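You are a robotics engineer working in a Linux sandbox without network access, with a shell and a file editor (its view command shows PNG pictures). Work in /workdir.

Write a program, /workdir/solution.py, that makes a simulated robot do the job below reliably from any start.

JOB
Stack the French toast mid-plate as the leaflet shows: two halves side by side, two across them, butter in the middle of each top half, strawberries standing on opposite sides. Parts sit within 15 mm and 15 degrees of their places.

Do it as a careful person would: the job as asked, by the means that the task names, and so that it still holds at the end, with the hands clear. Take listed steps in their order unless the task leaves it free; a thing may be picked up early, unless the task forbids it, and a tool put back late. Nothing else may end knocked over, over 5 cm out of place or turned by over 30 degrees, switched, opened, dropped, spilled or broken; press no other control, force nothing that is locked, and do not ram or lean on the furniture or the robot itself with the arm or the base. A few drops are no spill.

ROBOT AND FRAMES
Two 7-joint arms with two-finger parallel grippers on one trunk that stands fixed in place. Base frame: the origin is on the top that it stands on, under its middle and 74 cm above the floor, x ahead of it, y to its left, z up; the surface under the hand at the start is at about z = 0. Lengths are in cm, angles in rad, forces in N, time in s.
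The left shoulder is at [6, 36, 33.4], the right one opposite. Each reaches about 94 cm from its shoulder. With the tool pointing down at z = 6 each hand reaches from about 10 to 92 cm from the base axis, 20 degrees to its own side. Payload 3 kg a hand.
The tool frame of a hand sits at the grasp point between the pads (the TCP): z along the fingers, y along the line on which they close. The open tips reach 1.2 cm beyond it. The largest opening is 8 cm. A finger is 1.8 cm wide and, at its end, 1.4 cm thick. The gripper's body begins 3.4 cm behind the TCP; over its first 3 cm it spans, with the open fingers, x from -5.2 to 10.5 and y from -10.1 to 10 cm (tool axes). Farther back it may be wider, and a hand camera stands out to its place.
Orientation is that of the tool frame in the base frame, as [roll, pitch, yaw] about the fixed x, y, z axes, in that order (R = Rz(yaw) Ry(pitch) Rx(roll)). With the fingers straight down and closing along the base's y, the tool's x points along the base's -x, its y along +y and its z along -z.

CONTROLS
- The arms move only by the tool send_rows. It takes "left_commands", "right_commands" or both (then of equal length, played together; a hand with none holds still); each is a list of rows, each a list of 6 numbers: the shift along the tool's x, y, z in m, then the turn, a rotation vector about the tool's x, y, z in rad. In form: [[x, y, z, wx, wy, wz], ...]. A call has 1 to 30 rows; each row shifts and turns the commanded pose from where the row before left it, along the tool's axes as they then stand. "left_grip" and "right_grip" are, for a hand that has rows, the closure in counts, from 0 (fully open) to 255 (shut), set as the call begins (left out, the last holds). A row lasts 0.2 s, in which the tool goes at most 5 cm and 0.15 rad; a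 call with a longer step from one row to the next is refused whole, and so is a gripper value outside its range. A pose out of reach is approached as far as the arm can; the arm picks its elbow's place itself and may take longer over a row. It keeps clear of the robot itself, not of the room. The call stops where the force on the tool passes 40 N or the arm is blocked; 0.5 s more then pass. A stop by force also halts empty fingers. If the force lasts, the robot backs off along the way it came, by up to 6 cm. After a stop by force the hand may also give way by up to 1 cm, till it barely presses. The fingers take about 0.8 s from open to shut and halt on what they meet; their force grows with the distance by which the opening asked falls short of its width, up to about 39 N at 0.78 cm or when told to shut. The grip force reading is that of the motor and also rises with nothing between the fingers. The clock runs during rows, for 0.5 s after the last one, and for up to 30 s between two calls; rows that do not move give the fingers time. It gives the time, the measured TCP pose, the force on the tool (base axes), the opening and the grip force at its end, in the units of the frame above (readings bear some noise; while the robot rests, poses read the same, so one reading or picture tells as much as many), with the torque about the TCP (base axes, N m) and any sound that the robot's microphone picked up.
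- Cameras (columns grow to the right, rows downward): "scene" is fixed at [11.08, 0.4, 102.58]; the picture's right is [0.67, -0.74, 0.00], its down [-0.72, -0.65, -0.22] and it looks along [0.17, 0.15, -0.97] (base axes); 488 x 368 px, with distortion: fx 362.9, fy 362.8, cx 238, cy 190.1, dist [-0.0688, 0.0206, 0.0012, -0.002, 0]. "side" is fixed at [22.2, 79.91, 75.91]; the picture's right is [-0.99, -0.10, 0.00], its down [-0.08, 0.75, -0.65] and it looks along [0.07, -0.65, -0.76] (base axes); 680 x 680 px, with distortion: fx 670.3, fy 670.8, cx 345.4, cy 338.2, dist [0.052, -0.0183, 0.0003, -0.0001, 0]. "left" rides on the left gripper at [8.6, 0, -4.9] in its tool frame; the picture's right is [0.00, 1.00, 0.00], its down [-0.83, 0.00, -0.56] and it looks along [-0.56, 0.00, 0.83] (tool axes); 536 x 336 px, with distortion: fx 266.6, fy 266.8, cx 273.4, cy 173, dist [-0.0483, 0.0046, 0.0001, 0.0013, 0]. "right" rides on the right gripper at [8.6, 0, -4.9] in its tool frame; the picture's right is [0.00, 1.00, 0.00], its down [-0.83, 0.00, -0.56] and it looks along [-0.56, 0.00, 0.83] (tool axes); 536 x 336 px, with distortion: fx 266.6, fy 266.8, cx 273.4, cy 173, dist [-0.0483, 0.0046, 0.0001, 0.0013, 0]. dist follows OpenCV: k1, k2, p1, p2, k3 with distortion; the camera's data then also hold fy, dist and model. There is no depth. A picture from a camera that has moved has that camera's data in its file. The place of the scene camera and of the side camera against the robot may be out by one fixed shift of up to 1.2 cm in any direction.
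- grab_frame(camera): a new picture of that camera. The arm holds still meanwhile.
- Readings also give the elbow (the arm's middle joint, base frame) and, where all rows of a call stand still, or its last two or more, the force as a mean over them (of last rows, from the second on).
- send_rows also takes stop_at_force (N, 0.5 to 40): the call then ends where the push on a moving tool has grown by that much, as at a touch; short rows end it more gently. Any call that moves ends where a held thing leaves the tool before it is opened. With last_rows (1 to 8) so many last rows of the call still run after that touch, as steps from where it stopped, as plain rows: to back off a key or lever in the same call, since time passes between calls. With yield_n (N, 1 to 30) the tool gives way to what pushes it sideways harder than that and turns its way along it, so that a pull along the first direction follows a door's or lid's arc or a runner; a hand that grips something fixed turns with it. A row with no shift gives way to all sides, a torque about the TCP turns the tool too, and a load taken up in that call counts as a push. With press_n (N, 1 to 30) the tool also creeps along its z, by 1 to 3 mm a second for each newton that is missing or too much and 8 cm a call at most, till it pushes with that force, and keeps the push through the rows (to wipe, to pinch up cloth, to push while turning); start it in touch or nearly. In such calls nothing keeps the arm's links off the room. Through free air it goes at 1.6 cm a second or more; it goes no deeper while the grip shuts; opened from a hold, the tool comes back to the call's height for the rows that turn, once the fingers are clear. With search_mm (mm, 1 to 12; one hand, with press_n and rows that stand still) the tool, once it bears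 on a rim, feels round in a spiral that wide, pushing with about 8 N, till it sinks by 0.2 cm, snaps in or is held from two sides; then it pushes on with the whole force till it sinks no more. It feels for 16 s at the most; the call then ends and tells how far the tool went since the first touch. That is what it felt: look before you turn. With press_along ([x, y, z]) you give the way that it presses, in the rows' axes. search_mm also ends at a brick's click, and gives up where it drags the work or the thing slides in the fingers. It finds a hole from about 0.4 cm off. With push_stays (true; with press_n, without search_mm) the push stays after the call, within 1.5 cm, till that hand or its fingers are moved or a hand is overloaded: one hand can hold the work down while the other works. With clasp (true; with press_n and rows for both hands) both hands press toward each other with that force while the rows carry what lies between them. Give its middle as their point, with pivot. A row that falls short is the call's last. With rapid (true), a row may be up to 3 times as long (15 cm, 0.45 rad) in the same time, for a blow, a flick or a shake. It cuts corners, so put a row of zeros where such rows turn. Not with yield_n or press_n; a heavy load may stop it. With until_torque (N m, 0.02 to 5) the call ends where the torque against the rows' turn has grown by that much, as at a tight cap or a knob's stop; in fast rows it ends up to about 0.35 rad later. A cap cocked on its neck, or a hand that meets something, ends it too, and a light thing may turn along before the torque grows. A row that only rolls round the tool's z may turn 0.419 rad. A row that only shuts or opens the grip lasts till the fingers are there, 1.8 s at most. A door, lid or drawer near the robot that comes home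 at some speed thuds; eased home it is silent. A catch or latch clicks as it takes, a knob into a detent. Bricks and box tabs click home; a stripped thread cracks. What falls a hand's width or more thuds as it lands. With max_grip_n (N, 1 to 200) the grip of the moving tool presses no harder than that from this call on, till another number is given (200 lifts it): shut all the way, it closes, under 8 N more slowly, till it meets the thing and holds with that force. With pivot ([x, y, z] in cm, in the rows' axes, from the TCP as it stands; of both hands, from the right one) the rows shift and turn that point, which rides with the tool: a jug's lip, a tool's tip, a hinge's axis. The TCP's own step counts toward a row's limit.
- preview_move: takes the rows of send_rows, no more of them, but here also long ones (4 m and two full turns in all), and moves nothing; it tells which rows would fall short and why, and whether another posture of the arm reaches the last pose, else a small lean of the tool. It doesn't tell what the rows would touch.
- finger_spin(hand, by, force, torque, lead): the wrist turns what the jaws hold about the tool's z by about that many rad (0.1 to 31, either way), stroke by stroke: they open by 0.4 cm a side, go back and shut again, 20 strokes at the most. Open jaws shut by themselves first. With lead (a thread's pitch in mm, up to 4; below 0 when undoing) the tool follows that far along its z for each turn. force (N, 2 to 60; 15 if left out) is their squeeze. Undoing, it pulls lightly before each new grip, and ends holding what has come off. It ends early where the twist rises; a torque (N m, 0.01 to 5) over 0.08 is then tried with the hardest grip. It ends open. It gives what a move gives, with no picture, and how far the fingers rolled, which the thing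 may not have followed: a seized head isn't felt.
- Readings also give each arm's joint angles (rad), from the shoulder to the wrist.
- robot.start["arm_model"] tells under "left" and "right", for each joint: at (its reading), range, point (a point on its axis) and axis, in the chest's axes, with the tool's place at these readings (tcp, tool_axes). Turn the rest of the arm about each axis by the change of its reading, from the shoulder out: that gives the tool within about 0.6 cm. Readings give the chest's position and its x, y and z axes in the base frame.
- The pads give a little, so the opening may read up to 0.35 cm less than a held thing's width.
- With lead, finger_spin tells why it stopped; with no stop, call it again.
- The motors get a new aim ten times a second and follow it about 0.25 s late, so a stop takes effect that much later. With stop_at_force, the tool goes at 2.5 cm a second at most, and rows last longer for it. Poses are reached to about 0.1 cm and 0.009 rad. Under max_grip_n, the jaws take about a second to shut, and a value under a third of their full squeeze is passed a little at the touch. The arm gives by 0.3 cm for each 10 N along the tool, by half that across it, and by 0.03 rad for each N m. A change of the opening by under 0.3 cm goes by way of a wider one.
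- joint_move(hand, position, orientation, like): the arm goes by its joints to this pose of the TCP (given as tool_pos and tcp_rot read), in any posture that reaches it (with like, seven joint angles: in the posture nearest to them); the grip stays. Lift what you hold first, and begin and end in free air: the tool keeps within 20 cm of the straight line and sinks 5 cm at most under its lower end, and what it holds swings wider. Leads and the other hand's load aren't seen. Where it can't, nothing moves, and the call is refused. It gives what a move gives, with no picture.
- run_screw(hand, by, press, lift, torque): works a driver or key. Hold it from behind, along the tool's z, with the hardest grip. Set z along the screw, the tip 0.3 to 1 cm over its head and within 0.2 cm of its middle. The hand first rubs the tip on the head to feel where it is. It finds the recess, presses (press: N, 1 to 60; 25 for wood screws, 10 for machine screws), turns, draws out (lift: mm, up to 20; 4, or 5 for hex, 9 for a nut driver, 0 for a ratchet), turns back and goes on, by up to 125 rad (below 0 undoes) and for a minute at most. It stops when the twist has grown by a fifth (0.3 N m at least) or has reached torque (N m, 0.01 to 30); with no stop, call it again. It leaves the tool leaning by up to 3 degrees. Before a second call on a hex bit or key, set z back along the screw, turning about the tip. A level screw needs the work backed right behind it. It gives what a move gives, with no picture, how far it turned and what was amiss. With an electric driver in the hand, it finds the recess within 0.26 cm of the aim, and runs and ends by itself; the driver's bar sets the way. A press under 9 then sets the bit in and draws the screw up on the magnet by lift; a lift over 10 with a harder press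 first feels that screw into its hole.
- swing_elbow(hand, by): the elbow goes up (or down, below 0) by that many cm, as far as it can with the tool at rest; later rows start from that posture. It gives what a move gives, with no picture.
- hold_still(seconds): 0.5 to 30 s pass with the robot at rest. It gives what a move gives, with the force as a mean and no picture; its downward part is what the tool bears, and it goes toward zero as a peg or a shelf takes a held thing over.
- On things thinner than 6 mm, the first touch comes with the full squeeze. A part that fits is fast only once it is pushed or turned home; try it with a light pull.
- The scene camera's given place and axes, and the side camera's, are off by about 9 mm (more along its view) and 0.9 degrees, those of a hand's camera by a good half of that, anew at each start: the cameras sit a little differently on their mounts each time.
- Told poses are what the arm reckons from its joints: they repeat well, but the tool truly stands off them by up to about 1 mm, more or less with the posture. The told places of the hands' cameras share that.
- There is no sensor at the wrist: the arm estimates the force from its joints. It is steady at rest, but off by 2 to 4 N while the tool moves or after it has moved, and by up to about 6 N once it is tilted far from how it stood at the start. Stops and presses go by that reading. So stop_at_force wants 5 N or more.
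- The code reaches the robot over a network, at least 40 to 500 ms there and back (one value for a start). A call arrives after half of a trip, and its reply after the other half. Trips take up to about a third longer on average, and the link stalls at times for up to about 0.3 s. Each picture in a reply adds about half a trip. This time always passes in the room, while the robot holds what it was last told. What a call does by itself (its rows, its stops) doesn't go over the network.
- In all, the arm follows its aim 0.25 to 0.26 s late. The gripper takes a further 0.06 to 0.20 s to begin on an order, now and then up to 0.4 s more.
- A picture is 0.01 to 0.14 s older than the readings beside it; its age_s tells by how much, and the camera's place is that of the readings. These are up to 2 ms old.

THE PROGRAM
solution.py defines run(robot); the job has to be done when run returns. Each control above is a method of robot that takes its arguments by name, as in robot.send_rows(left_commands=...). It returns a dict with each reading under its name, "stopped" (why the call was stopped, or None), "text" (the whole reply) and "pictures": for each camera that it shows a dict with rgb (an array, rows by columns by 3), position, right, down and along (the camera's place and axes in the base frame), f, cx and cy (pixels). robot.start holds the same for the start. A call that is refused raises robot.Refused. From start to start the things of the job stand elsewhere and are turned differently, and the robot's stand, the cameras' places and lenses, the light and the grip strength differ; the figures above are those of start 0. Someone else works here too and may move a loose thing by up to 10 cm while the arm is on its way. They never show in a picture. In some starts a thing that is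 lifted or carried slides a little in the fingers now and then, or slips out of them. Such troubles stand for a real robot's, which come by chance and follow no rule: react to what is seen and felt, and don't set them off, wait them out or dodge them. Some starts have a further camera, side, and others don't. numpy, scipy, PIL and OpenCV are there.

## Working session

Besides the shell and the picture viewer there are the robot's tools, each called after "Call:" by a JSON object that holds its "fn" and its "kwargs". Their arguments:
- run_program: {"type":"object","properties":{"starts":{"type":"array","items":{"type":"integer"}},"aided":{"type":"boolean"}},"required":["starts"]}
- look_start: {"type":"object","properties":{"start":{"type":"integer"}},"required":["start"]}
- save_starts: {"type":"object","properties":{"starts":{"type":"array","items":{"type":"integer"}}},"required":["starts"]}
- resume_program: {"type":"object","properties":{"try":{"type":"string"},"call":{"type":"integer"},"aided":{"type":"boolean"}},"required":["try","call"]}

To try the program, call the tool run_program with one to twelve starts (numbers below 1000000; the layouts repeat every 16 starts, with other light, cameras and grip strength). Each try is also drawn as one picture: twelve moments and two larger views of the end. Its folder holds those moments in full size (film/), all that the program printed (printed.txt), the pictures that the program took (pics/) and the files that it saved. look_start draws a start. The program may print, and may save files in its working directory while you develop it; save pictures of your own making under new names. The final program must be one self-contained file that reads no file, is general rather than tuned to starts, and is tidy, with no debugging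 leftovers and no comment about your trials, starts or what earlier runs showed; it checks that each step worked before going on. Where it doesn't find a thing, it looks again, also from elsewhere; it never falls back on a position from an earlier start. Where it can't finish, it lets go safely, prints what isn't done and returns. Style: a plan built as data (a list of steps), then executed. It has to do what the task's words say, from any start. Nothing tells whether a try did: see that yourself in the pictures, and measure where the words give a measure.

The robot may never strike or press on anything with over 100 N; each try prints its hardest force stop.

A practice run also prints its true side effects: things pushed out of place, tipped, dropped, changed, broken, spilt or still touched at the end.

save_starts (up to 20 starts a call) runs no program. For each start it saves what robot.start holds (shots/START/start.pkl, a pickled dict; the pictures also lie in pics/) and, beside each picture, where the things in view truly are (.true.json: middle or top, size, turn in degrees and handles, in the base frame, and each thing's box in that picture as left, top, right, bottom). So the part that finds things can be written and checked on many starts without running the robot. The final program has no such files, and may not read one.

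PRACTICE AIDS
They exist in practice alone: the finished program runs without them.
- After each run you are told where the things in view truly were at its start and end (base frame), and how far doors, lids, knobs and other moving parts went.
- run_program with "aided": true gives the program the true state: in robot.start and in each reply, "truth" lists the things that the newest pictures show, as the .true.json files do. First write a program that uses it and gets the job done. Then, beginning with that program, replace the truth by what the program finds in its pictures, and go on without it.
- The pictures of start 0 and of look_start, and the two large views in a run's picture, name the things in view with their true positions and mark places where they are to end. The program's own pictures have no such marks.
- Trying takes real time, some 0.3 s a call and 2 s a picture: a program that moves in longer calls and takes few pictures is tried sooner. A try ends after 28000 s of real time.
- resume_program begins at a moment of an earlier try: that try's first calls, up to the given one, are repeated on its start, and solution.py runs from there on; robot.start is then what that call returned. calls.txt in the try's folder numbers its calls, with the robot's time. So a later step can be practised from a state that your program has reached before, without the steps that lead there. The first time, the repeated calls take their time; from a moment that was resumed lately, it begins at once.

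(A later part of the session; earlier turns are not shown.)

```bash
cd /workdir && python3 dev/dig.py 016 | uniq | cut -c1-170 | grep -v "no way to get\|STEP lay butter on the left top half [2-9]\|half 1[0-9]" | head -90
```

```text
== 016_start1 cpu 95 wall 560 calls 426 pics 96
STEP set down the left top half 0
 SURPRISE confirm 1.00 [43] seen 48 unseen 0 bad 48 shift [-0.12 0.04 -0.03] toast [28.64 33.37 1.6 ] yaw 42 tilt 0 d 0.13 ERR [-0.06 0.07 0. ] dyaw -0 ttilt 0
 TROUBLE the toast half does not seem to be where it was
STEP set down the left top half 1
 SURPRISE inspect 1.00 [44, 45] seen 95 unseen 1 bad 95 shift [-0.2 0.12 -0.04] toast [28.64 33.37 1.6 ] yaw 42 tilt 0 d 0.13 ERR [-8.86 1.27 0. ] dyaw -9 ttilt 0
 obs 25 NEW toast [37.5 32.13 1.6 ] yaw 50 tilt 0 d 0.22 ERR [0. 0.03 0. ] dyaw -1 ttilt 0 
 obs 25 GONE toast [28.64 33.37 1.6 ] yaw 42 tilt 0 d 0.13 ERR [-8.86 1.27 0. ] dyaw -9 ttilt 0
STEP lay butter on the left top half 0
 CARRY right butter [ 23.1 -12.99 1.6 ] y94 l16 gap 4.3/2.62 -> [ 21.5 -11.5 0.8] y-90 l-16 tcp [ 23.09 -12.82 2.57] [ 21.5 -11.12 1.96]
== 016_start12 cpu 275 wall 1107 calls 613 pics 66
STEP look over the table 0
 obs 1 NEW butter [ 14.98 -26.95 1.29] yaw -0 tilt 46 d 0.35 ERR [ 0.18 -0.15 0.49] dyaw -2 ttilt 0 
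STEP set down the near bottom half 0
 obs 5 NEW strawb [ 31.99 -40.35 3. ] yaw -3 tilt 0 d 0.18 ERR [-0.11 -0.05 -0. ] dyaw 0 ttilt 0 
STEP push the left top half home 0
 obs 33 fit toast [ 31.81 -13.84 3.8 ] yaw 0 tilt 0 d 0.46 ERR [-0.09 -0.14 0. ] dyaw 0 ttilt 0 moved 0.15
STEP lay butter on the left top half 0
 TROUBLE the left hand fell short
 # 296 joint_move REFUSED it found no way there; nothing moved
 TROUBLE the left hand fell short
STEP lay butter on the left top half 1
 # 319 joint_move REFUSED it found no way there; nothing moved
 TROUBLE the left hand fell short
 # 347 joint_move REFUSED it found no way there; nothing moved
 # 350 joint_move REFUSED it found no way there; nothing moved
 TROUBLE the left hand cannot get there in any way
 TROUBLE the left hand fell short
 TROUBLE the left hand fell short
 TROUBLE the left hand cannot get there in any way
 TROUBLE the left hand fell short
 # 486 joint_move REFUSED it found no way there; nothing moved
 TROUBLE the left hand fell short
 TROUBLE the left hand cannot get there in any way
 TROUBLE the left hand fell short
 # 515 joint_move REFUSED it found no way there; nothing moved
 TROUBLE the left hand fell short
 TROUBLE the left hand fell short
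 TROUBLE the left hand cannot get there in any way
 # 598 joint_move REFUSED it found no way there; nothing moved
 TROUBLE the left hand fell short
 # 606 joint_move REFUSED it found no way there; nothing moved
 TROUBLE no clear way for the left hand
== 016_start13 cpu 97 wall 623 calls 435 pics 98
STEP look over the table 0
 obs 1 NEW toast [19.45 7.59 1.1 ] yaw 125 tilt 0 d 0.46 ERR [0.05 0.09 0. ] dyaw 1 ttilt 0 
 obs 1 NEW butter [ 17.38 -49.35 0.8 ] yaw 100 tilt 0 d 0.25 ERR [-0.22 -0.05 -0.5 ] dyaw 2 ttilt 28 
 obs 1 NEW strawb [ 32.25 -34.59 2.61] yaw 160 tilt 108 d 0.23 ERR [-0.05 0.21 -0.39] dyaw 0 ttilt 0 
STEP set down the left top half 1
 SURPRISE confirm 0.32 [46] seen 42 unseen 6 bad 8 shift [-0.37 0.24 -0.12] toast [16.56 11.65 1.1 ] yaw 125 tilt 0 d 0.28 ERR [-0.04 0.15 -0. ] dyaw 0 ttilt 0
 SURPRISE confirm 0.31 [47] seen 46 unseen 2 bad 4 shift [-0.3 0.3 -0.11] toast [16.56 11.65 1.1 ] yaw 125 tilt 0 d 0.28 ERR [-0.04 0.15 -0. ] dyaw 0 ttilt 0
STEP lay butter on the right top half 0
 obs 37 fit butter [ 17.51 -49.3 0.8 ] yaw 10 tilt 0 d 0.26 ERR [-0.09 0. -0.5 ] dyaw 2 ttilt 28 moved 0.14
STEP lay butter on the left top half 0
 SURPRISE inspect 0.24 [68, 69] seen 96 unseen 0 bad 0 shift [ 0.03 -0.11 0.32] butter [ 17.51 -49.3 0.8 ] yaw 10 tilt 0 d 0.26 ERR [-0.09 0. -0.5 ] dyaw 2 ttilt 28
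 obs 41 fit butter [ 17.53 -49.36 0.8 ] yaw 9 tilt 0 d 0.28 ERR [-0.07 -0.06 -0.5 ] dyaw 1 ttilt 28 moved 0.07
 SURPRISE inspect 0.43 [74, 75] seen 96 unseen 0 bad 0 shift [ 0.58 -0.07 0.19] butter [ 31.21 -13.38 5.7 ] yaw 0 tilt 0 d 0.00 ERR [-0.59 0.12 0. ] dyaw 1 ttilt 0
STEP stand a strawberry on the left 0
 CARRY right strawberry [ 22.71 -55.56 1.41] y102 l-30 gap 4.9/3.18 -> [ 30.5 -49. 3. ] y-120 l58 tcp [ 22.61 -55.11 2.17] [ 30.11 -49.68 2.91]
 SURPRISE inspect 0.53 [88, 89] seen 96 unseen 0 bad 0 shift [-0.32 -0.67 0.12] strawb [ 30.5 -49. 3. ] yaw 150 tilt 0 d 0.00 ERR [0.4 0.7 0. ] dyaw 0 ttilt 0
== 016_start3 cpu 119 wall 666 calls 474 pics 104
STEP lay butter on the left top half 0
 CARRY right butter [18.46 -8.68 1.76] y39 l8 gap 4.9/3.19 -> [24.5 -7. 2. ] y60 l32 tcp [18.53 -8.63 2.75] [24.74 -6.58 3.33]
 TROUBLE stopped in row 5 (right hand): the held thing left the tool; the commanded pose is now the measured one
 obs 41 NEW butter [15.37 0.58 1.3 ] yaw -143 tilt 90 d 0.16 ERR [0.07 0.08 0. ] dyaw 9 ttilt 90 
STEP lay butter on the left top half 1
 CARRY right butter [15.35 0.58 1.3 ] y128 l-24 gap 4.3/2.60 -> [29. -8.5 2. ] y30 l50 tcp [15.5 0.38 2.25] [29.73 -8.08 2.86]
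STEP stand a strawberry on the left 0
 CARRY left strawberry [ 24.1 -25.3 1.41] y-88 l0 gap 4.9/3.18 -> [ 29. -17.5 2.61] y-90 l0 tcp [ 24.07 -24.54 2.25] [ 29. -16.74 3.53]
STEP stand a strawberry on the left 1
 CARRY left strawberry [ 28.99 -17.6 2.61] y89 l-38 gap 4.9/3.18 -> [ 29. -16. 3.] y0 l54 tcp [ 29. -17.21 3.33] [ 29.71 -16. 2.9 ]
 SURPRISE inspect 0.38 [94, 95] seen 96 unseen 0 bad 0 shift [0.54 0.07 0. ] strawb [ 29. -16. 3.] yaw -90 tilt 0 d 0.00 ERR [-0.6 0. 0. ] dyaw 0 ttilt 0
== 016_start4 cpu 103 wall 650 calls 465 pics 100
STEP set down the far bottom half 0
 TROUBLE stopped in row 8 (left hand): the held thing left the tool; the commanded pose is now the measured one
 obs 9 NEW toast [35.31 26.94 1.6 ] yaw 44 tilt 0 d 0.16 ERR [-0.09 -0.06 -0. ] dyaw -0 ttilt 0 
STEP set down the left top half 0
 # 212 joint_move REFUSED it found no way there; nothing moved
STEP stand a strawberry on the left 0
 CARRY right strawberry [ 16.21 -18.62 1.41] y-1 l39 gap 4.9/3.18 -> [ 35. -11.5 1.41] y30 l39 tcp [ 17.35 -18.63 2.12] [ 35.99 -10.93 2.2 ]
STEP stand a strawberry on the left 1
 CARRY left strawberry [ 34.95 -11.48 1.41] y-148 l45 gap 4.9/3.18 -> [ 30.5 -17.5 3. ] y120 l-38 tcp [ 35.24 -11.3 2.08] [ 30.85 -18.11 3.12]
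 SURPRISE inspect 0.70 [90, 91] seen 96 unseen 0 bad 0 shift [ 0.44 -0.89 -0.1 ] strawb [ 30.5 -17.5 3. ] yaw -150 tilt 0 d 0.00 ERR [-0.5 0.8 0. ] dyaw 0 ttilt 0
== 016_start9 cpu 276 wall 756 calls 356 pics 74
STEP lay butter on the left top half 1
 CARRY left strawberry [ 21.84 -27.68 3. ] y180 l0 gap 4.9/3.18 -> [ 24.5 -20.5 3. ] y180 l0 tcp [ 21.84 -27.68 2.8 ] [ 24.5 -20.5 2.88]
```

```bash
cd /workdir && awk '/STEP lay butter on the left top half 0/,/STEP lay butter on the left top half 2/' runs/016_start12/log.txt | cut -c1-215 | sed 's/hand would fall short//; s/the arm would meet//' | head -70; grep "^END" runs/016_start12/log.txt | cut -c1-120
```

```text
STEP lay butter on the left top half 0 cpu 56 wall 374
   # 285 t439 send_ r 22  [ 32.18 -61.92  34.17] y-45 l-0 F [-1.4 -2.2 -1.1] gap 8.0 sq 0.1 
   # 287 t446 send_ l 29  [ 20.89 -22.76  10.4 ] y-20 l34 F [ 3.1 -1.7  0. ] gap 8.0 sq 0.1 
   view 64 left call 288
   # 290 t449 send_ l 8  [ 21.18 -31.01  10.48] y20 l34 F [ 1.2 -1.1 -0.7] gap 8.0 sq 0.1 
   view 65 left call 291
   # surprise inspect 0.13 [64, 65] seen 96 unseen 0 bad 1 shift [-0.17  0.03 -0.06] butter [ 14.98 -26.95   1.29] yaw -0 tilt 46 d 0.35  ERR [ 0.18 -0.15  0.49] dyaw -2 ttilt 0
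  obs 39 fit butter [ 14.8  -26.86   0.8 ] yaw 2 tilt 0 d 0.11  ERR [-0.   -0.06 -0.  ] dyaw 0 ttilt 0 moved 0.53
   # 292 t452 send_ l 3  [ 25.16 -31.12  18.06] y20 l34 F [ 1.5 -0.7 -1. ] gap 8.0 sq 0.1 
   # 293 t455 joint l 0  [ 17.98 -22.72  18.  ] y-88 l-24 F [ 1.3  1.1 -0.8] gap 8.0 sq 0.1 
   # 294 t456 send_ l 3  [ 18.6  -25.91  11.13] y-88 l-24 F [-0.7 -0.3  0.1] gap 8.0 sq 0.0 
  TROUBLE the left hand fell short
   # 295 t459 send_ l 5  [ 17.91 -21.91  24.93] y-87 l-24 F [ 0.6 -0.4 -1.3] gap 8.0 sq 0.0 
   # 296 joint_move REFUSED it found no way there; nothing moved
   # 297 t460 send_ l 3  [ 17.87 -22.07  26.85] y-88 l-24 F [ 0.   1.4 -1. ] gap 8.0 sq 0.2 
  TROUBLE the left hand fell short
   # 299 t468 send_ l 30  [46.62 47.29 32.51] y13 l-6 F [ 0.3  0.8 -1. ] gap 8.0 sq 0.0 
   # 300 t470 send_ l 8  [31.85 62.01 34.26] y45 l-0 F [ 0.8  0.9 -0.4] gap 8.0 sq 0.0 
   # 302 t476 send_ r 26  [ 19.31 -21.29   9.49] y93 l50 F [ 1.7 -2.8  3.1] gap 8.0 sq 0.1 
   # 303 preview right : row 3 (row 3:  the robot's body; short by 2.4 cm and 0.0 rad; another posture of the arm reaches the last pose)
   # 305 t483 send_ r 26  [ 31.81 -62.06  34.09] y-45 l-0 F [-0.5 -2.2 -0.2] gap 8.0 sq 0.1 
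   # 307 t490 send_ l 30  [ 38.43 -13.8   14.23] y9 l20 F [ 1.3 -0.8 -0.5] gap 8.0 sq 0.1 
   # 308 t494 send_ l 9  [ 17.28 -26.9    9.67] y3 l32 F [ 1.6 -2.6  0.3] gap 8.0 sq 0.0 
   # 309 preview left : row 1, 2, 3, 4, 5 (row 1:  the robot's body; short by 1.6 cm and 0.0 rad; another posture of the arm reaches the last pose)
   # 310 t496 send_ l 3  [ 21.34 -26.81  18.06] y3 l32 F [ 1.2 -2.3 -1.3] gap 8.0 sq 0.0 
   # 311 t499 joint l 0  [31.93 62.01 33.98] y45 l0 F [-0.3  0.8  0.3] gap 8.0 sq 0.1 
   # 312 t500 send_ l 1  [32.08 61.93 33.96] y45 l0 F [0.2 0.  0. ] gap 8.0 sq 0.0 
   # 314 t506 send_ r 26  [ 19.33 -21.19   9.67] y93 l50 F [-0.1 -0.8  1.9] gap 8.0 sq 0.1 
   # 315 preview right : row 3, 4, 5 (row 3:  the robot's body; short by 2.5 cm and 0.0 rad; another posture of the arm reaches the last pose)
  TROUBLE no way to get at the part
PRINT Could not lay butter on the left top half: no way to get at the part
STEP lay butter on the left top half 1 cpu 63 wall 426
   # 317 t513 send_ r 26  [ 32.03 -61.98  33.99] y-45 l0 F [-1.3 -1.9 -0.1] gap 8.0 sq 0.0 
   # 318 t516 joint l 0  [39.8 27.  18. ] y0 l0 F [ 1.1  0.  -0.2] gap 8.0 sq 0.0 
   # 319 joint_move REFUSED it found no way there; nothing moved
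   # 320 t520 send_ l 12  [32.1  61.99 33.94] y45 l-0 F [-0.4 -1.7  0.9] gap 8.0 sq 0.2 
   # 321 t521 joint l 0  [34.96 28.28 24.97] y-0 l-0 F [ 0.6  0.  -0.2] gap 8.0 sq 0.0 
   # 322 t524 joint l 0  [ 22.89 -26.76  24.97] y-133 l-16 F [ 0.3  1.  -0.9] gap 8.0 sq 0.0 
   # 323 t526 send_ l 5  [ 18.95 -26.84   9.62] y-132 l-16 F [ 1.6 -1.2 -1. ] gap 8.0 sq 0.0 
   # 324 preview left : row 2, 3, 4 (row 2:  the robot's body; short by 3.4 cm and 0.0 rad; another posture of the arm reaches the last pose)
   # 325 t529 send_ l 3  [ 22.97 -26.77  18.  ] y-132 l-16 F [ 0.5 -0.1 -0.4] gap 8.0 sq 0.0 
   # 326 t533 joint l 0  [ 23.1  -26.82  17.99] y2 l32 F [ 1.8 -1.9  1. ] gap 8.0 sq 0.1 
   # 327 t535 send_ l 3  [ 19.18 -26.9    9.61] y2 l32 F [ 1.7 -1.8 -0.4] gap 8.0 sq 0.0 
   # 328 preview left : row 2, 3, 4 (row 2:  the robot's body; short by 2.8 cm and 0.0 rad; another posture of the arm reaches the last pose)
   # 329 t537 send_ l 7  [ 20.61 -26.88  18.73] y2 l32 F [ 1.6 -2.4 -0.2] gap 8.0 sq 0.1 
  TROUBLE the left hand fell short
   # 330 t539 send_ l 2  [ 24.65 -26.86  18.7 ] y2 l32 F [ 1.7 -3.2  1.4] gap 8.0 sq 0.0 
   # 331 t542 joint l 0  [ 18.2  -22.54  18.05] y-88 l-30 F [-0.9  0.6 -0.6] gap 8.0 sq 0.0 
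   # 332 t544 send_ l 3  [ 14.18 -22.69   9.64] y-87 l-30 F [-1.2  0.2 -0.2] gap 8.0 sq 0.1 
   # 333 preview left : row 2, 3, 4, 5 (row 2:  the robot's body; short by 3.4 cm and 0.0 rad; another posture of the arm reaches the last pose)
   # 335 t552 send_ l 30  [47.44 49.13 29.31] y15 l-7 F [1.8 0.2 0.1] gap 8.0 sq 0.1 
   # 336 t554 send_ l 8  [32.   61.98 34.04] y45 l0 F [ 1.1 -1.4 -0.3] gap 8.0 sq 0.1 
   # 338 t560 send_ r 26  [ 22.02 -18.4    9.44] y93 l50 F [ 1.9 -3.4  2.3] gap 8.0 sq 0.1 
   # 339 preview right : row 3, 4, 5 (row 3:  the robot's body; short by 2.2 cm and 0.0 rad; another posture of the arm reaches the last pose)
  TROUBLE no way to get at the part
PRINT Could not lay butter on the left top half: no way to get at the part
STEP lay butter on the left top half 2 cpu 70 wall 465
END plate [ 31.76 -16.4    1.05] yaw 12 tilt 0 d 0.23  ERR [-0.04 -0.   -0.05] dyaw 0 ttilt 0
END pan [35.5  13.86  2.15] yaw -2 tilt 0 d 0.24
END board [ 26.22 -43.11   0.6 ] yaw -180 tilt 0 d 0.24  ERR [-0.08 -0.11 -0.  ] dyaw 0 ttilt 0
END butter [ 14.8  -26.86   0.8 ] yaw 2 tilt 0 d 0.11  ERR [-0.   -0.06 -0.  ] dyaw 0 ttilt 0
END strawb [ 24.49 -31.03   1.41] yaw -166 tilt 108 d 0.11  ERR [ 0.09 -0.23  0.11] dyaw 0 ttilt 108
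END toast  [ 29.03 -16.43   1.6 ] yaw 90 tilt 0 d 0.18  ERR [-0.07 -0.03  0.  ] dyaw 0 ttilt 0
END strawb [ 31.99 -40.35   3.  ] yaw -3 tilt 0 d 0.18  ERR [-0.11 -0.05 -0.  ] dyaw 0 ttilt 0
END toast  [ 34.48 -16.38   1.6 ] yaw 90 tilt 0 d 0.20  ERR [-0.02  0.02 -0.  ] dyaw -0 ttilt 0
END toast  [ 31.66 -19.22   3.8 ] yaw 0 tilt 0 d 0.39  ERR [-0.04 -0.12  0.  ] dyaw 0 ttilt 0
END toast  [ 31.81 -13.84   3.8 ] yaw 0 tilt 0 d 0.46  ERR [-0.09 -0.14  0.  ] dyaw 0 ttilt 0
END butter [ 31.97 -19.14   5.7 ] yaw -180 tilt 0 d 0.17  ERR [ 0.07 -0.04  0.  ] dyaw 0 ttilt 0
END cpu 275 wall 1107 calls 613 pics 66
```

View /workdir/runs/016_start12/film.png

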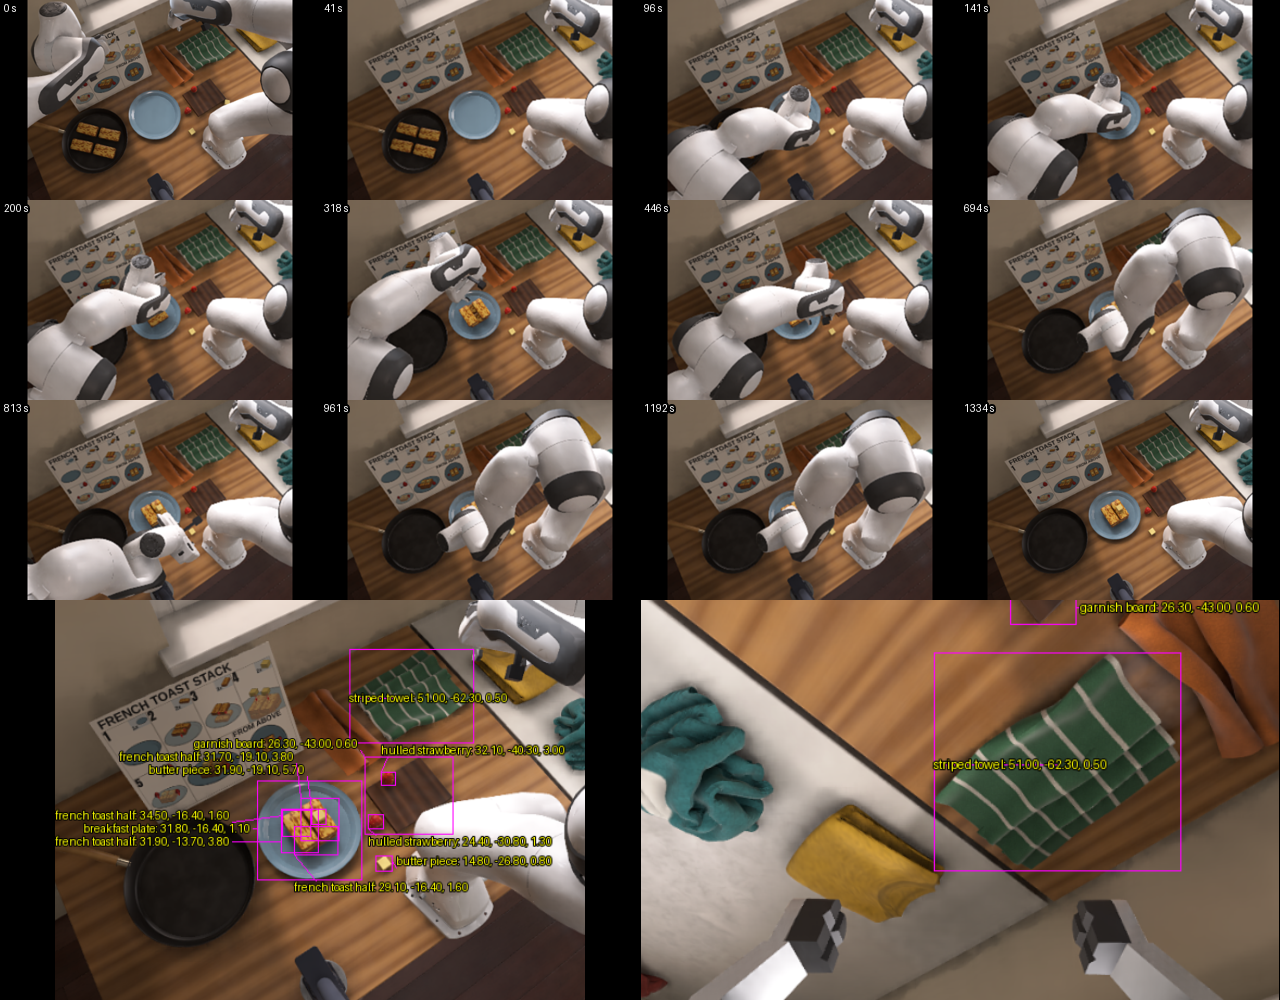

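```bash
cd /workdir; ls; wc -l src/*; cat build.sh; ls runs | tail -20
```

```text
build.sh
dev
m1.png
m_left.png
m_right.png
m_side.png
pics
runs
shots
solution.py
src
start0
t.png
t1.png
  109 src/p1_basics.py
  142 src/p2_arm.py
  144 src/p3_things.py
  375 src/p4_vision.py
  377 src/p5_plan.py
  125 src/p6_motion.py
  378 src/p7_job.py
 1650 total
#!/bin/bash
cd /workdir
python3 - "$@" <<'P'
import glob,sys
s='\n\n\n'.join(open(f).read().strip('\n') for f in sorted(glob.glob('src/p[1-7]_*.py')))+'\n'
for extra in sys.argv[1:]: s+=open(f'dev/{extra}.py').read()
compile(s,'solution.py','exec'); open('solution.py','w').write(s); print(len(s.split('\n')),'lines')
P
011_start2
012_start2
013_start0
013_start10
013_start11
013_start14
014_start10
014_start11
014_start2
014_start5
015_start0
015_start2
015_start5
015_start6
016_start1
016_start12
016_start13
016_start3
016_start4
016_start9
```

```bash
cd /workdir; cat src/p1_basics.py src/p2_arm.py
```

```text
"""Stack French toast on the plate as the leaflet shows.

Lengths are in cm and poses in the robot's base frame. The hand cameras find the things, a small planner chooses
hand, grasp and path for each move, and each part is looked at again once it has been set down.
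"""
from collections import Counter
from collections.abc import Callable
from contextlib import suppress
from dataclasses import dataclass, field, replace
from itertools import chain, islice

import cv2
import numpy as np
from scipy import ndimage
from scipy.spatial.transform import Rotation

HANDS = ("left", "right")
X, Y, UP = np.eye(3)


# ---------------------------------------------------------------- geometry

def unit(v):
    return v / np.maximum(np.linalg.norm(v, axis=-1, keepdims=True), 1e-9)


def dot(a, b):
    return (a * b).sum(-1)


def apply(R, v):
    return (R @ v[..., None])[..., 0]


def inverse(R):
    return np.swapaxes(R, -1, -2)


def spin(axis, angle):
    """Rotation matrices about one unit axis by any array of angles (rad)."""
    k = np.cross(np.eye(3), axis)
    angle = np.asarray(angle, float)[..., None, None]
    return np.eye(3) + np.sin(angle) * k + (1 - np.cos(angle)) * (k @ k)


def turn(axis, degrees):
    return spin(axis, np.radians(degrees))


def from_vector(v):
    return Rotation.from_rotvec(np.array(v, float)).as_matrix()


def to_vector(R):
    return Rotation.from_matrix(R).as_rotvec()


def turn_size(R):
    return np.arccos(np.clip((np.trace(R, axis1=-2, axis2=-1) - 1) / 2, -1, 1))


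def between(a, b):
    """The shortest rotation that takes direction a to direction b."""
    axis = np.cross(a, b)
    return spin(unit(axis) if np.linalg.norm(axis) > 1e-8 else X, np.arctan2(np.linalg.norm(axis), a @ b))


def tool_turn(yaw, lean=0.0):
    """Fingers down, turned by yaw and leant about the closing line (above 0 lifts the camera), in degrees."""
    return turn(UP, yaw) @ np.diag([-1.0, 1.0, -1.0]) @ turn(Y, lean)


def lattice(*axes):
    return np.stack(np.meshgrid(*axes, indexing="ij"), -1).reshape(-1, len(axes)).astype(float)


def rings(profile, count):
    """Points of a body of revolution from its (radius, height) pairs."""
    angles = np.linspace(0, 2 * np.pi, count, endpoint=False)
    return np.array([(r * np.cos(a), r * np.sin(a), z) for r, z in profile for a in angles])


def rounded_box(size, radius):
    directions = unit(lattice([0, 1], [0, 1], [0, 1])[1:])
    corner = np.array(size) / 2 - radius + radius * directions
    return (lattice([-1, 1], [-1, 1], [-1, 1])[:, None] * corner).reshape(-1, 3)


def box_distance(points, centre, R, half):
    d = np.abs((points - centre) @ R) - half
    return np.linalg.norm(np.maximum(d, 0), axis=-1) + np.minimum(d.max(-1), 0)


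def column_distance(points, centre, radius, low, high):
    out = np.hypot(points[..., 0] - centre[0], points[..., 1] - centre[1]) - radius
    over = np.maximum(points[..., 2] - high, low - points[..., 2])
    return np.hypot(np.maximum(out, 0), np.maximum(over, 0)) + np.minimum(np.maximum(out, over), 0)


def dish_distance(points, centre, profile):
    """Signed distance to the upper surface of a round dish with this (radius, height) profile."""
    rz = np.stack([np.hypot(points[..., 0] - centre[0], points[..., 1] - centre[1]), points[..., 2]], -1)
    nearest = np.inf
    for a, b in zip(profile, profile[1:]):
        share = np.clip((rz - a) @ (b - a) / ((b - a) @ (b - a)), 0, 1)
        nearest = np.minimum(nearest, np.linalg.norm(rz - a - share[..., None] * (b - a), axis=-1))
    return np.where(rz[..., 1] < np.interp(rz[..., 0], *profile.T, right=-np.inf), -nearest, nearest)


# ---------------------------------------------------------------- the robot's shape and kinematics

CAMERA_AT = np.array([8.6, 0.0, -4.9])
CAMERA_ALONG = unit(np.array([-0.56, 0.0, 0.83]))
TIP = 1.2
FINGER_HALF_WIDTH = 0.9
WIDEST = 8.0
FINGER = np.vstack([lattice([-0.9, 0, 0.9], [0, 0.7, 1.4], [TIP]), lattice([-0.9, 0, 0.9], [0, 1.45], [0.4, -0.5]),
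                    lattice([-1.0, 0, 1.0], [1.9], [-1.4]), lattice([-1.2, 0, 1.2], [2.3], [-2.4])])
HAND_BODY = np.vstack([
    lattice([-1.7, 0, 1.7], np.linspace(-9.6, 9.6, 13), [-3.4]),
    lattice([-2.3, 2.3], np.linspace(-10.1, 10.1, 11), [-4.8]),
    lattice([-2.6, 2.6], np.linspace(-10.1, 10.1, 7), [-7.5, -10.0]),
    lattice([-5.2, -4.1, -3.0], [-1.7, 0, 1.7], [-4.5]), lattice([-5.2], [-1.7, 1.7], [-6.5, -8.5]),
    *(lattice([x], [-1.3, 0, 1.3], [z]) for x, z in ((5.0, -6.3), (7.1, -5.3), (8.75, -4.2), (10.5, -6.4)))])
LINK_RADII = np.array([5.5, 6.5, 6.0, 7.0, 5.5, 5.5, 7.5, 7.0, 7.5])
# Postures with a stretched or far-swung elbow or a flipped wrist are left out.
PLAIN_JOINTS = np.array([[-2.6, -2, -1.7, 0.6, -2.0, -1, -4], [2.6, 2, 1.7, 4, 2.0, 4, 4]])
JOINT_MARGIN = np.array([0.1, 0.15, 0.15, 0.03, 0.12, 0.08, 0.12])
JOINT_COMFORT = np.array([0.5, 0.6, 0.5, 0.15, 0.5, 0.4, 0.5])
NO_WAY = 100.0


def finger_points(gap):
    """Points of both fingers in the tool frame, for any array of openings."""
    one = FINGER + np.asarray(gap, float)[..., None, None] / 2 * Y
    return np.concatenate([one, one * [1, -1, 1]], -2)


def hand_points(p, R, gap):
    fingers = finger_points(np.broadcast_to(gap, len(p)))
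    local = np.concatenate([fingers, np.broadcast_to(HAND_BODY, (len(p), *HAND_BODY.shape))], 1)
    return p[:, None] + local @ inverse(R)


def angle_about(axis, u, v):
    return np.arctan2(np.cross(u, v) @ axis, dot(u, v) - (u @ axis) * (v @ axis))


def two_turns(a, b, u, v):
    """Both pairs of angles about the axes a and b that take u to v, on a new first axis; NaN where there is none."""
    ab, av, bu = a @ b, v @ a, u @ b
    along_a, along_b = (ab * bu - av) / (ab * ab - 1), (ab * av - bu) / (ab * ab - 1)
    rest = (dot(u, u) - along_a ** 2 - along_b ** 2 - 2 * along_a * along_b * ab) / (1 - ab * ab)
    across = np.sqrt(np.where(rest >= 0, rest, np.nan))
    middle = along_a[..., None] * a + along_b[..., None] * b + np.stack([across, -across])[..., None] * np.cross(a, b)
    return angle_about(a, middle, v), angle_about(b, u, middle)


class Arm:
    """Kinematics of one arm from the robot's own model; all methods work on arrays of poses or postures."""

    def __init__(self, start, hand):
        model = start["arm_model"][hand]
        chest, axes = np.array(start["chest position"]), np.array(start["chest axes"])
        self.at = np.array(model["at"])
        self.low, self.high = np.clip(np.array(model["range"]).T, *PLAIN_JOINTS)
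        self.points = chest + np.array(model["point"]) @ axes
        self.axes = unit(np.array(model["axis"]) @ axes)
        self.tcp = chest + np.array(model["tcp"]) @ axes
        self.tool = Rotation.from_matrix((np.array(model["tool_axes"]) @ axes).T).as_matrix()
        self.base = self.points[0, :2]

    def frames(self, q):
        """Tool position and orientation, and a point and the axis of each joint."""
        R, t = np.tile(np.eye(3), (len(q), 1, 1)), np.zeros((len(q), 3))
        points, axes = [], []
        for point, axis, angle in zip(self.points, self.axes, (q - self.at).T):
            points.append(R @ point + t)
            axes.append(R @ axis)
            R = R @ spin(axis, angle)
            t = points[-1] - R @ point
        return R @ self.tcp + t, R @ self.tool, np.stack(points, 1), np.stack(axes, 1)

    def link_balls(self, q):
        """Centres of balls of LINK_RADII that cover the arm from the hand to the elbow."""
        p, R, points, axes = self.frames(q)
        back, elbow, wrist = -R[:, :, 2], points[:, 3], points[:, 4]
        return np.stack([p + 13 * back, p + 18 * back, p + 25 * back, wrist, wrist + 6 * axes[:, 5],
                         wrist - 6 * axes[:, 5], 0.7 * wrist + 0.3 * elbow, 0.4 * wrist + 0.6 * elbow, elbow], 1)

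    def strain(self, q):
        """Cost of postures: it grows near the joints' ends and with a swung elbow, and leaps beyond the ends."""
        margin = np.minimum(q - self.low, self.high - q)
        cost = (np.maximum(1 - margin / JOINT_COMFORT, 0) ** 2).sum(-1) + 0.6 * q[..., 2] ** 2 + 0.08 * q[..., 4] ** 2
        return np.nan_to_num(cost + NO_WAY * (margin < JOINT_MARGIN).any(-1), nan=np.inf)

    def postures(self, p, R):
        """The easiest posture for each tool pose and its cost, from a coarse and a fine sweep of the last joint."""
        q, _ = self.solve(p, R, np.linspace(self.low[6] + 0.15, self.high[6] - 0.15, 30))
        return self.solve(p, R, q[:, 6:] + np.linspace(-0.12, 0.12, 9))

    def solve(self, p, R, last_joint):
        """Closed-form inverse kinematics: the easiest posture among those with the given values of the last joint."""
        a, shoulder, elbow, wrist = self.axes, self.points[0], self.points[3], self.points[4]
        last = last_joint - self.at[6]
        whole = (R @ self.tool.T)[:, None]
        six = whole @ spin(a[6], -last)
        reach = p[:, None] + whole @ (self.points[6] - self.tcp) + six @ (wrist - self.points[6]) - shoulder
        fore, upper = wrist - elbow, shoulder - elbow
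        cosine = (fore @ fore + upper @ upper - dot(reach, reach)) / (2 * np.linalg.norm(fore) * np.linalg.norm(upper))
        folded = angle_about(a[3], fore, upper)
        fourth = folded - np.sign(folded) * np.arccos(np.where(np.abs(cosine) <= 1, cosine, np.nan))
        fifth, sixth = two_turns(a[4], a[5], -apply(inverse(six), reach), spin(a[3], -fourth) @ upper - fore)
        three = six @ spin(a[5], -sixth) @ spin(a[4], -fifth) @ spin(a[3], -fourth)
        first, second = two_turns(a[0], a[1], a[2], three @ a[2])
        third = angle_about(a[2], a[1], spin(a[1], -second) @ spin(a[0], -first) @ three @ a[1])
        q = self.at + np.stack(np.broadcast_arrays(first, second, third, fourth, fifth, sixth, last), -1)
        middle = (self.low + self.high) / 2
        q = (q - middle + np.pi) % (2 * np.pi) - np.pi + middle
        cost = self.strain(q) + np.maximum(12 - reach[..., 2] - shoulder[2], 0) ** 2
        q, cost = np.moveaxis(q, 2, 0).reshape(len(p), -1, 7), np.moveaxis(cost, 2, 0).reshape(len(p), -1)
        best = np.arange(len(p)), cost.argmin(1)
        return np.nan_to_num(q[best]), cost[best]

    def follow(self, q, ps, Rs):
        """Postures along a row of close tool poses, moving the joints as little as will do; None where one ends."""
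        q, postures = np.array([q], float), []
        for p, R in zip(ps, Rs):
            for _ in range(2):
                at, facing, points, axes = (item[0] for item in self.frames(q))
                error = np.concatenate([(p - at) / 30, to_vector(R @ facing.T)])
                jacobian = np.hstack([np.cross(axes, at - points) / 30, axes]).T
                q = q + jacobian.T @ np.linalg.solve(jacobian @ jacobian.T + 1e-4 * np.eye(6), error)
            if np.linalg.norm(error) > 0.03 or self.strain(q)[0] >= NO_WAY:
                return None
            postures.append(q[0])
        return np.array(postures)


def densify(poses, step=2.5, angle=0.12):
    """Poses along straight lines through the given ones, no further apart than step and angle; without the first."""
    ps, Rs = [], []
    for (p, R), (p_next, R_next) in zip(poses, poses[1:]):
        swing = to_vector(R.T @ R_next)
        count = int(np.ceil(max(np.linalg.norm(p_next - p) / step, np.linalg.norm(swing) / angle, 1e-3)))
        share = np.arange(1, count + 1)[:, None] / count
        ps.append(p + share * (p_next - p))
        Rs.append(R @ from_vector(share * swing))
    return np.concatenate(ps), np.concatenate(Rs)
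```

```bash
cd /workdir; cat src/p3_things.py
```

```text
# ---------------------------------------------------------------- the things and the room they take

WORK_AREA = np.array([(7.0, -72.0), (49.0, 68.0)])
LEAFLET_FOOT = 52.0
CLOTH_HEIGHT = 3.0


@dataclass(frozen=True, eq=False)
class Kind:
    name: str
    count: int
    size: np.ndarray
    shape: np.ndarray           # points about its middle whose hull is the thing
    symmetry: float             # degrees about its upright axis after which it looks the same; 0 if it is round
    tilts: tuple = (0,)         # degrees of tilt at which it rests on a level floor
    props: tuple = ()           # and about which when propped on an edge
    profile: np.ndarray = None  # (radius, height) of the upper side of a dish


def block(name, count, size, corner, *turns):
    return Kind(name, count, np.array(size), rounded_box(size, corner), *turns)


def dish(name, profile):
    radius, height = np.max(profile, 0)
    shape = rings([(radius, height / 2 - 0.3), (0.7 * radius, -height / 2)], 72)
    return Kind(name, 1, np.array([2 * radius, 2 * radius, height]), shape, 0, profile=np.array(profile))


PLATE = dish("plate", [(0, 0.5), (9.8, 0.5), (11.6, 2.1), (12.79, 2.1), (12.8, 0)])
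PAN = dish("pan", [(0, 0.5), (11.6, 0.5), (14.0, 4.3), (15.19, 4.3), (15.2, 0)])
BOARD = block("board", 1, (14.0, 18.0, 1.2), 0.05, 180)
TOAST = block("toast half", 4, (9.9, 4.9, 2.2), 0.45, 180)
BUTTER = block("butter", 2, (2.6, 2.6, 1.6), 0.15, 90, (0, 90), (35,))
BERRY_PROFILE = [(1.1, -1.8), (1.42, -1.5), (1.58, -1.1), (1.59, -0.6), (1.48, 0), (1.05, 1.05), (0.7, 1.5), (0.35, 1.8)]
BERRY = Kind("strawberry", 2, np.array([3.2, 3.2, 3.6]), rings(BERRY_PROFILE, 20), 0, (0, 108))
GROUND = (PLATE, PAN, BOARD)
PARTS = (TOAST, BUTTER, BERRY)


@dataclass(eq=False)
class Thing:
    kind: Kind
    p: np.ndarray
    R: np.ndarray
    doubt: float = 0.0                         # how ill it matches its views
    views: list = field(default_factory=list)  # those that show it as it lies now

    @property
    def tilt(self):
        return np.degrees(np.arccos(np.clip(self.R[2, 2], -1, 1)))

    @property
    def yaw(self):
        return np.degrees(np.arctan2(self.R[1, 0], self.R[0, 0]))

    @property
    def upright(self):
        return self.tilt < 8 or self.kind is not BERRY and self.tilt > 172

    @property
    def bottom(self):
        return self.points()[:, 2].min()

    def at_rest(self):
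        """The nearest orientation in which it would lie on a level floor."""
        axis = self.R[:, 2]
        if self.kind is BERRY:
            tilt = np.radians(min(self.kind.tilts, key=lambda tilt: abs(tilt - self.tilt)))
            return between(axis, np.sin(tilt) * unit(axis * [1, 1, 0] + 1e-6 * X) + np.cos(tilt) * UP) @ self.R
        axis = max(self.R.T if 90 in self.kind.tilts else [axis], key=lambda v: abs(v[2]))
        return between(axis * np.sign(axis[2]), UP) @ self.R

    def points(self):
        return self.p + self.kind.shape @ self.R.T

    def distance(self, points):
        if self.kind.profile is not None:
            return dish_distance(points, self.p, self.kind.profile)
        if self.kind is not BERRY:
            return box_distance(points, self.p, self.R, self.kind.size / 2)
        ends = [np.linalg.norm(points - self.p - z * self.R[:, 2], axis=-1) - r for z, r in ((-0.65, 1.65), (0.6, 1.25))]
        return np.minimum(*ends)


@dataclass
class Scene:
    """What is known of the table."""
    bases: list
    things: list = field(default_factory=list)
    clutter: np.ndarray = field(default_factory=lambda: np.full((1, 1), 99.0))  # distance to cloths and such, by cm
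    balks: list = field(default_factory=list)                                    # (arm, pose) that the robot declined
    working: Arm = None                                                          # the arm that is over the table

    def all(self, *kinds):
        return [thing for thing in self.things if thing.kind in kinds]

    def without(self, thing):
        return replace(self, things=[other for other in self.things if other is not thing])

    def has_room(self, thing):
        """Whether a thing could be there without being deep inside another."""
        return all(other.distance(thing.p + 0.6 * thing.kind.shape @ thing.R.T).min() > -0.3 for other in self.things)

    def props(self, part):
        """Whether something reaches up under a part, so that it could lie aslant."""
        inner = part.p + (lattice(*[np.linspace(-0.5, 0.5, 7)] * 3) * part.kind.size) @ part.R.T
        raised = inner[inner[:, 2] > part.bottom + 0.5]
        return any(other.distance(raised).min() < 0.25 and other.distance(raised - 0.5 * UP).min() < -0.1
                   for other in self.things)

    def floors(self, p, reach=1.2):
        """Heights of what could bear a part over this point, from the lowest up."""
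        heights = [0.0]
        for thing in self.all(*GROUND, TOAST):
            if thing.kind.profile is not None:
                heights[0] = max(heights[0], np.interp(np.linalg.norm((p - thing.p)[:2]), *thing.kind.profile.T))
            elif thing.distance(np.append(p[:2], thing.p[2])) < reach:
                heights.append(thing.p[2] + thing.kind.size[2] / 2)
        return sorted(heights)

    def clutter_distance(self, points):
        cell = np.clip(np.round(points[..., :2] - WORK_AREA[0]).astype(int), 0, np.array(self.clutter.shape) - 1)
        return self.clutter[cell[..., 0], cell[..., 1]]

    def clearances(self, points):
        """Signed distances of points to the table, the robot's stand, the leaflet, cloths and each thing, in rows."""
        x, z = points[..., 0], points[..., 2]
        stand = [box_distance(points, np.array([-1.0, 0, 5]), np.eye(3), np.array([7.0, 3, 5])),
                 column_distance(points, (0, 0), 5.0, -1, 6), column_distance(points, (-1, 0), 3.0, -1, 150)]
        for base in self.bases:
            stand += [column_distance(points, base, 6.3, -1, 40), column_distance(points, base, 12.0, 26, 41),
                      column_distance(points, base - [2.5, 0], 10.0, -1, 2.5)]
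        cloths = np.maximum(np.maximum(self.clutter_distance(points), z - CLOTH_HEIGHT), 0) + 0.45
        rows = [z, np.min(stand, 0) - 1.0, 0.85 * (LEAFLET_FOOT + 0.5 * np.minimum(z, 26) - x), cloths]
        return np.array(rows + [thing.distance(points) for thing in self.things])

    def link_clearance(self, arm, q):
        """Least room between the arm's links and the things, for each posture; the robot itself minds its stand."""
        rows = self.clearances(arm.link_balls(q)) - LINK_RADII
        rows[1] += 3.0
        return rows.min((0, 2))
```

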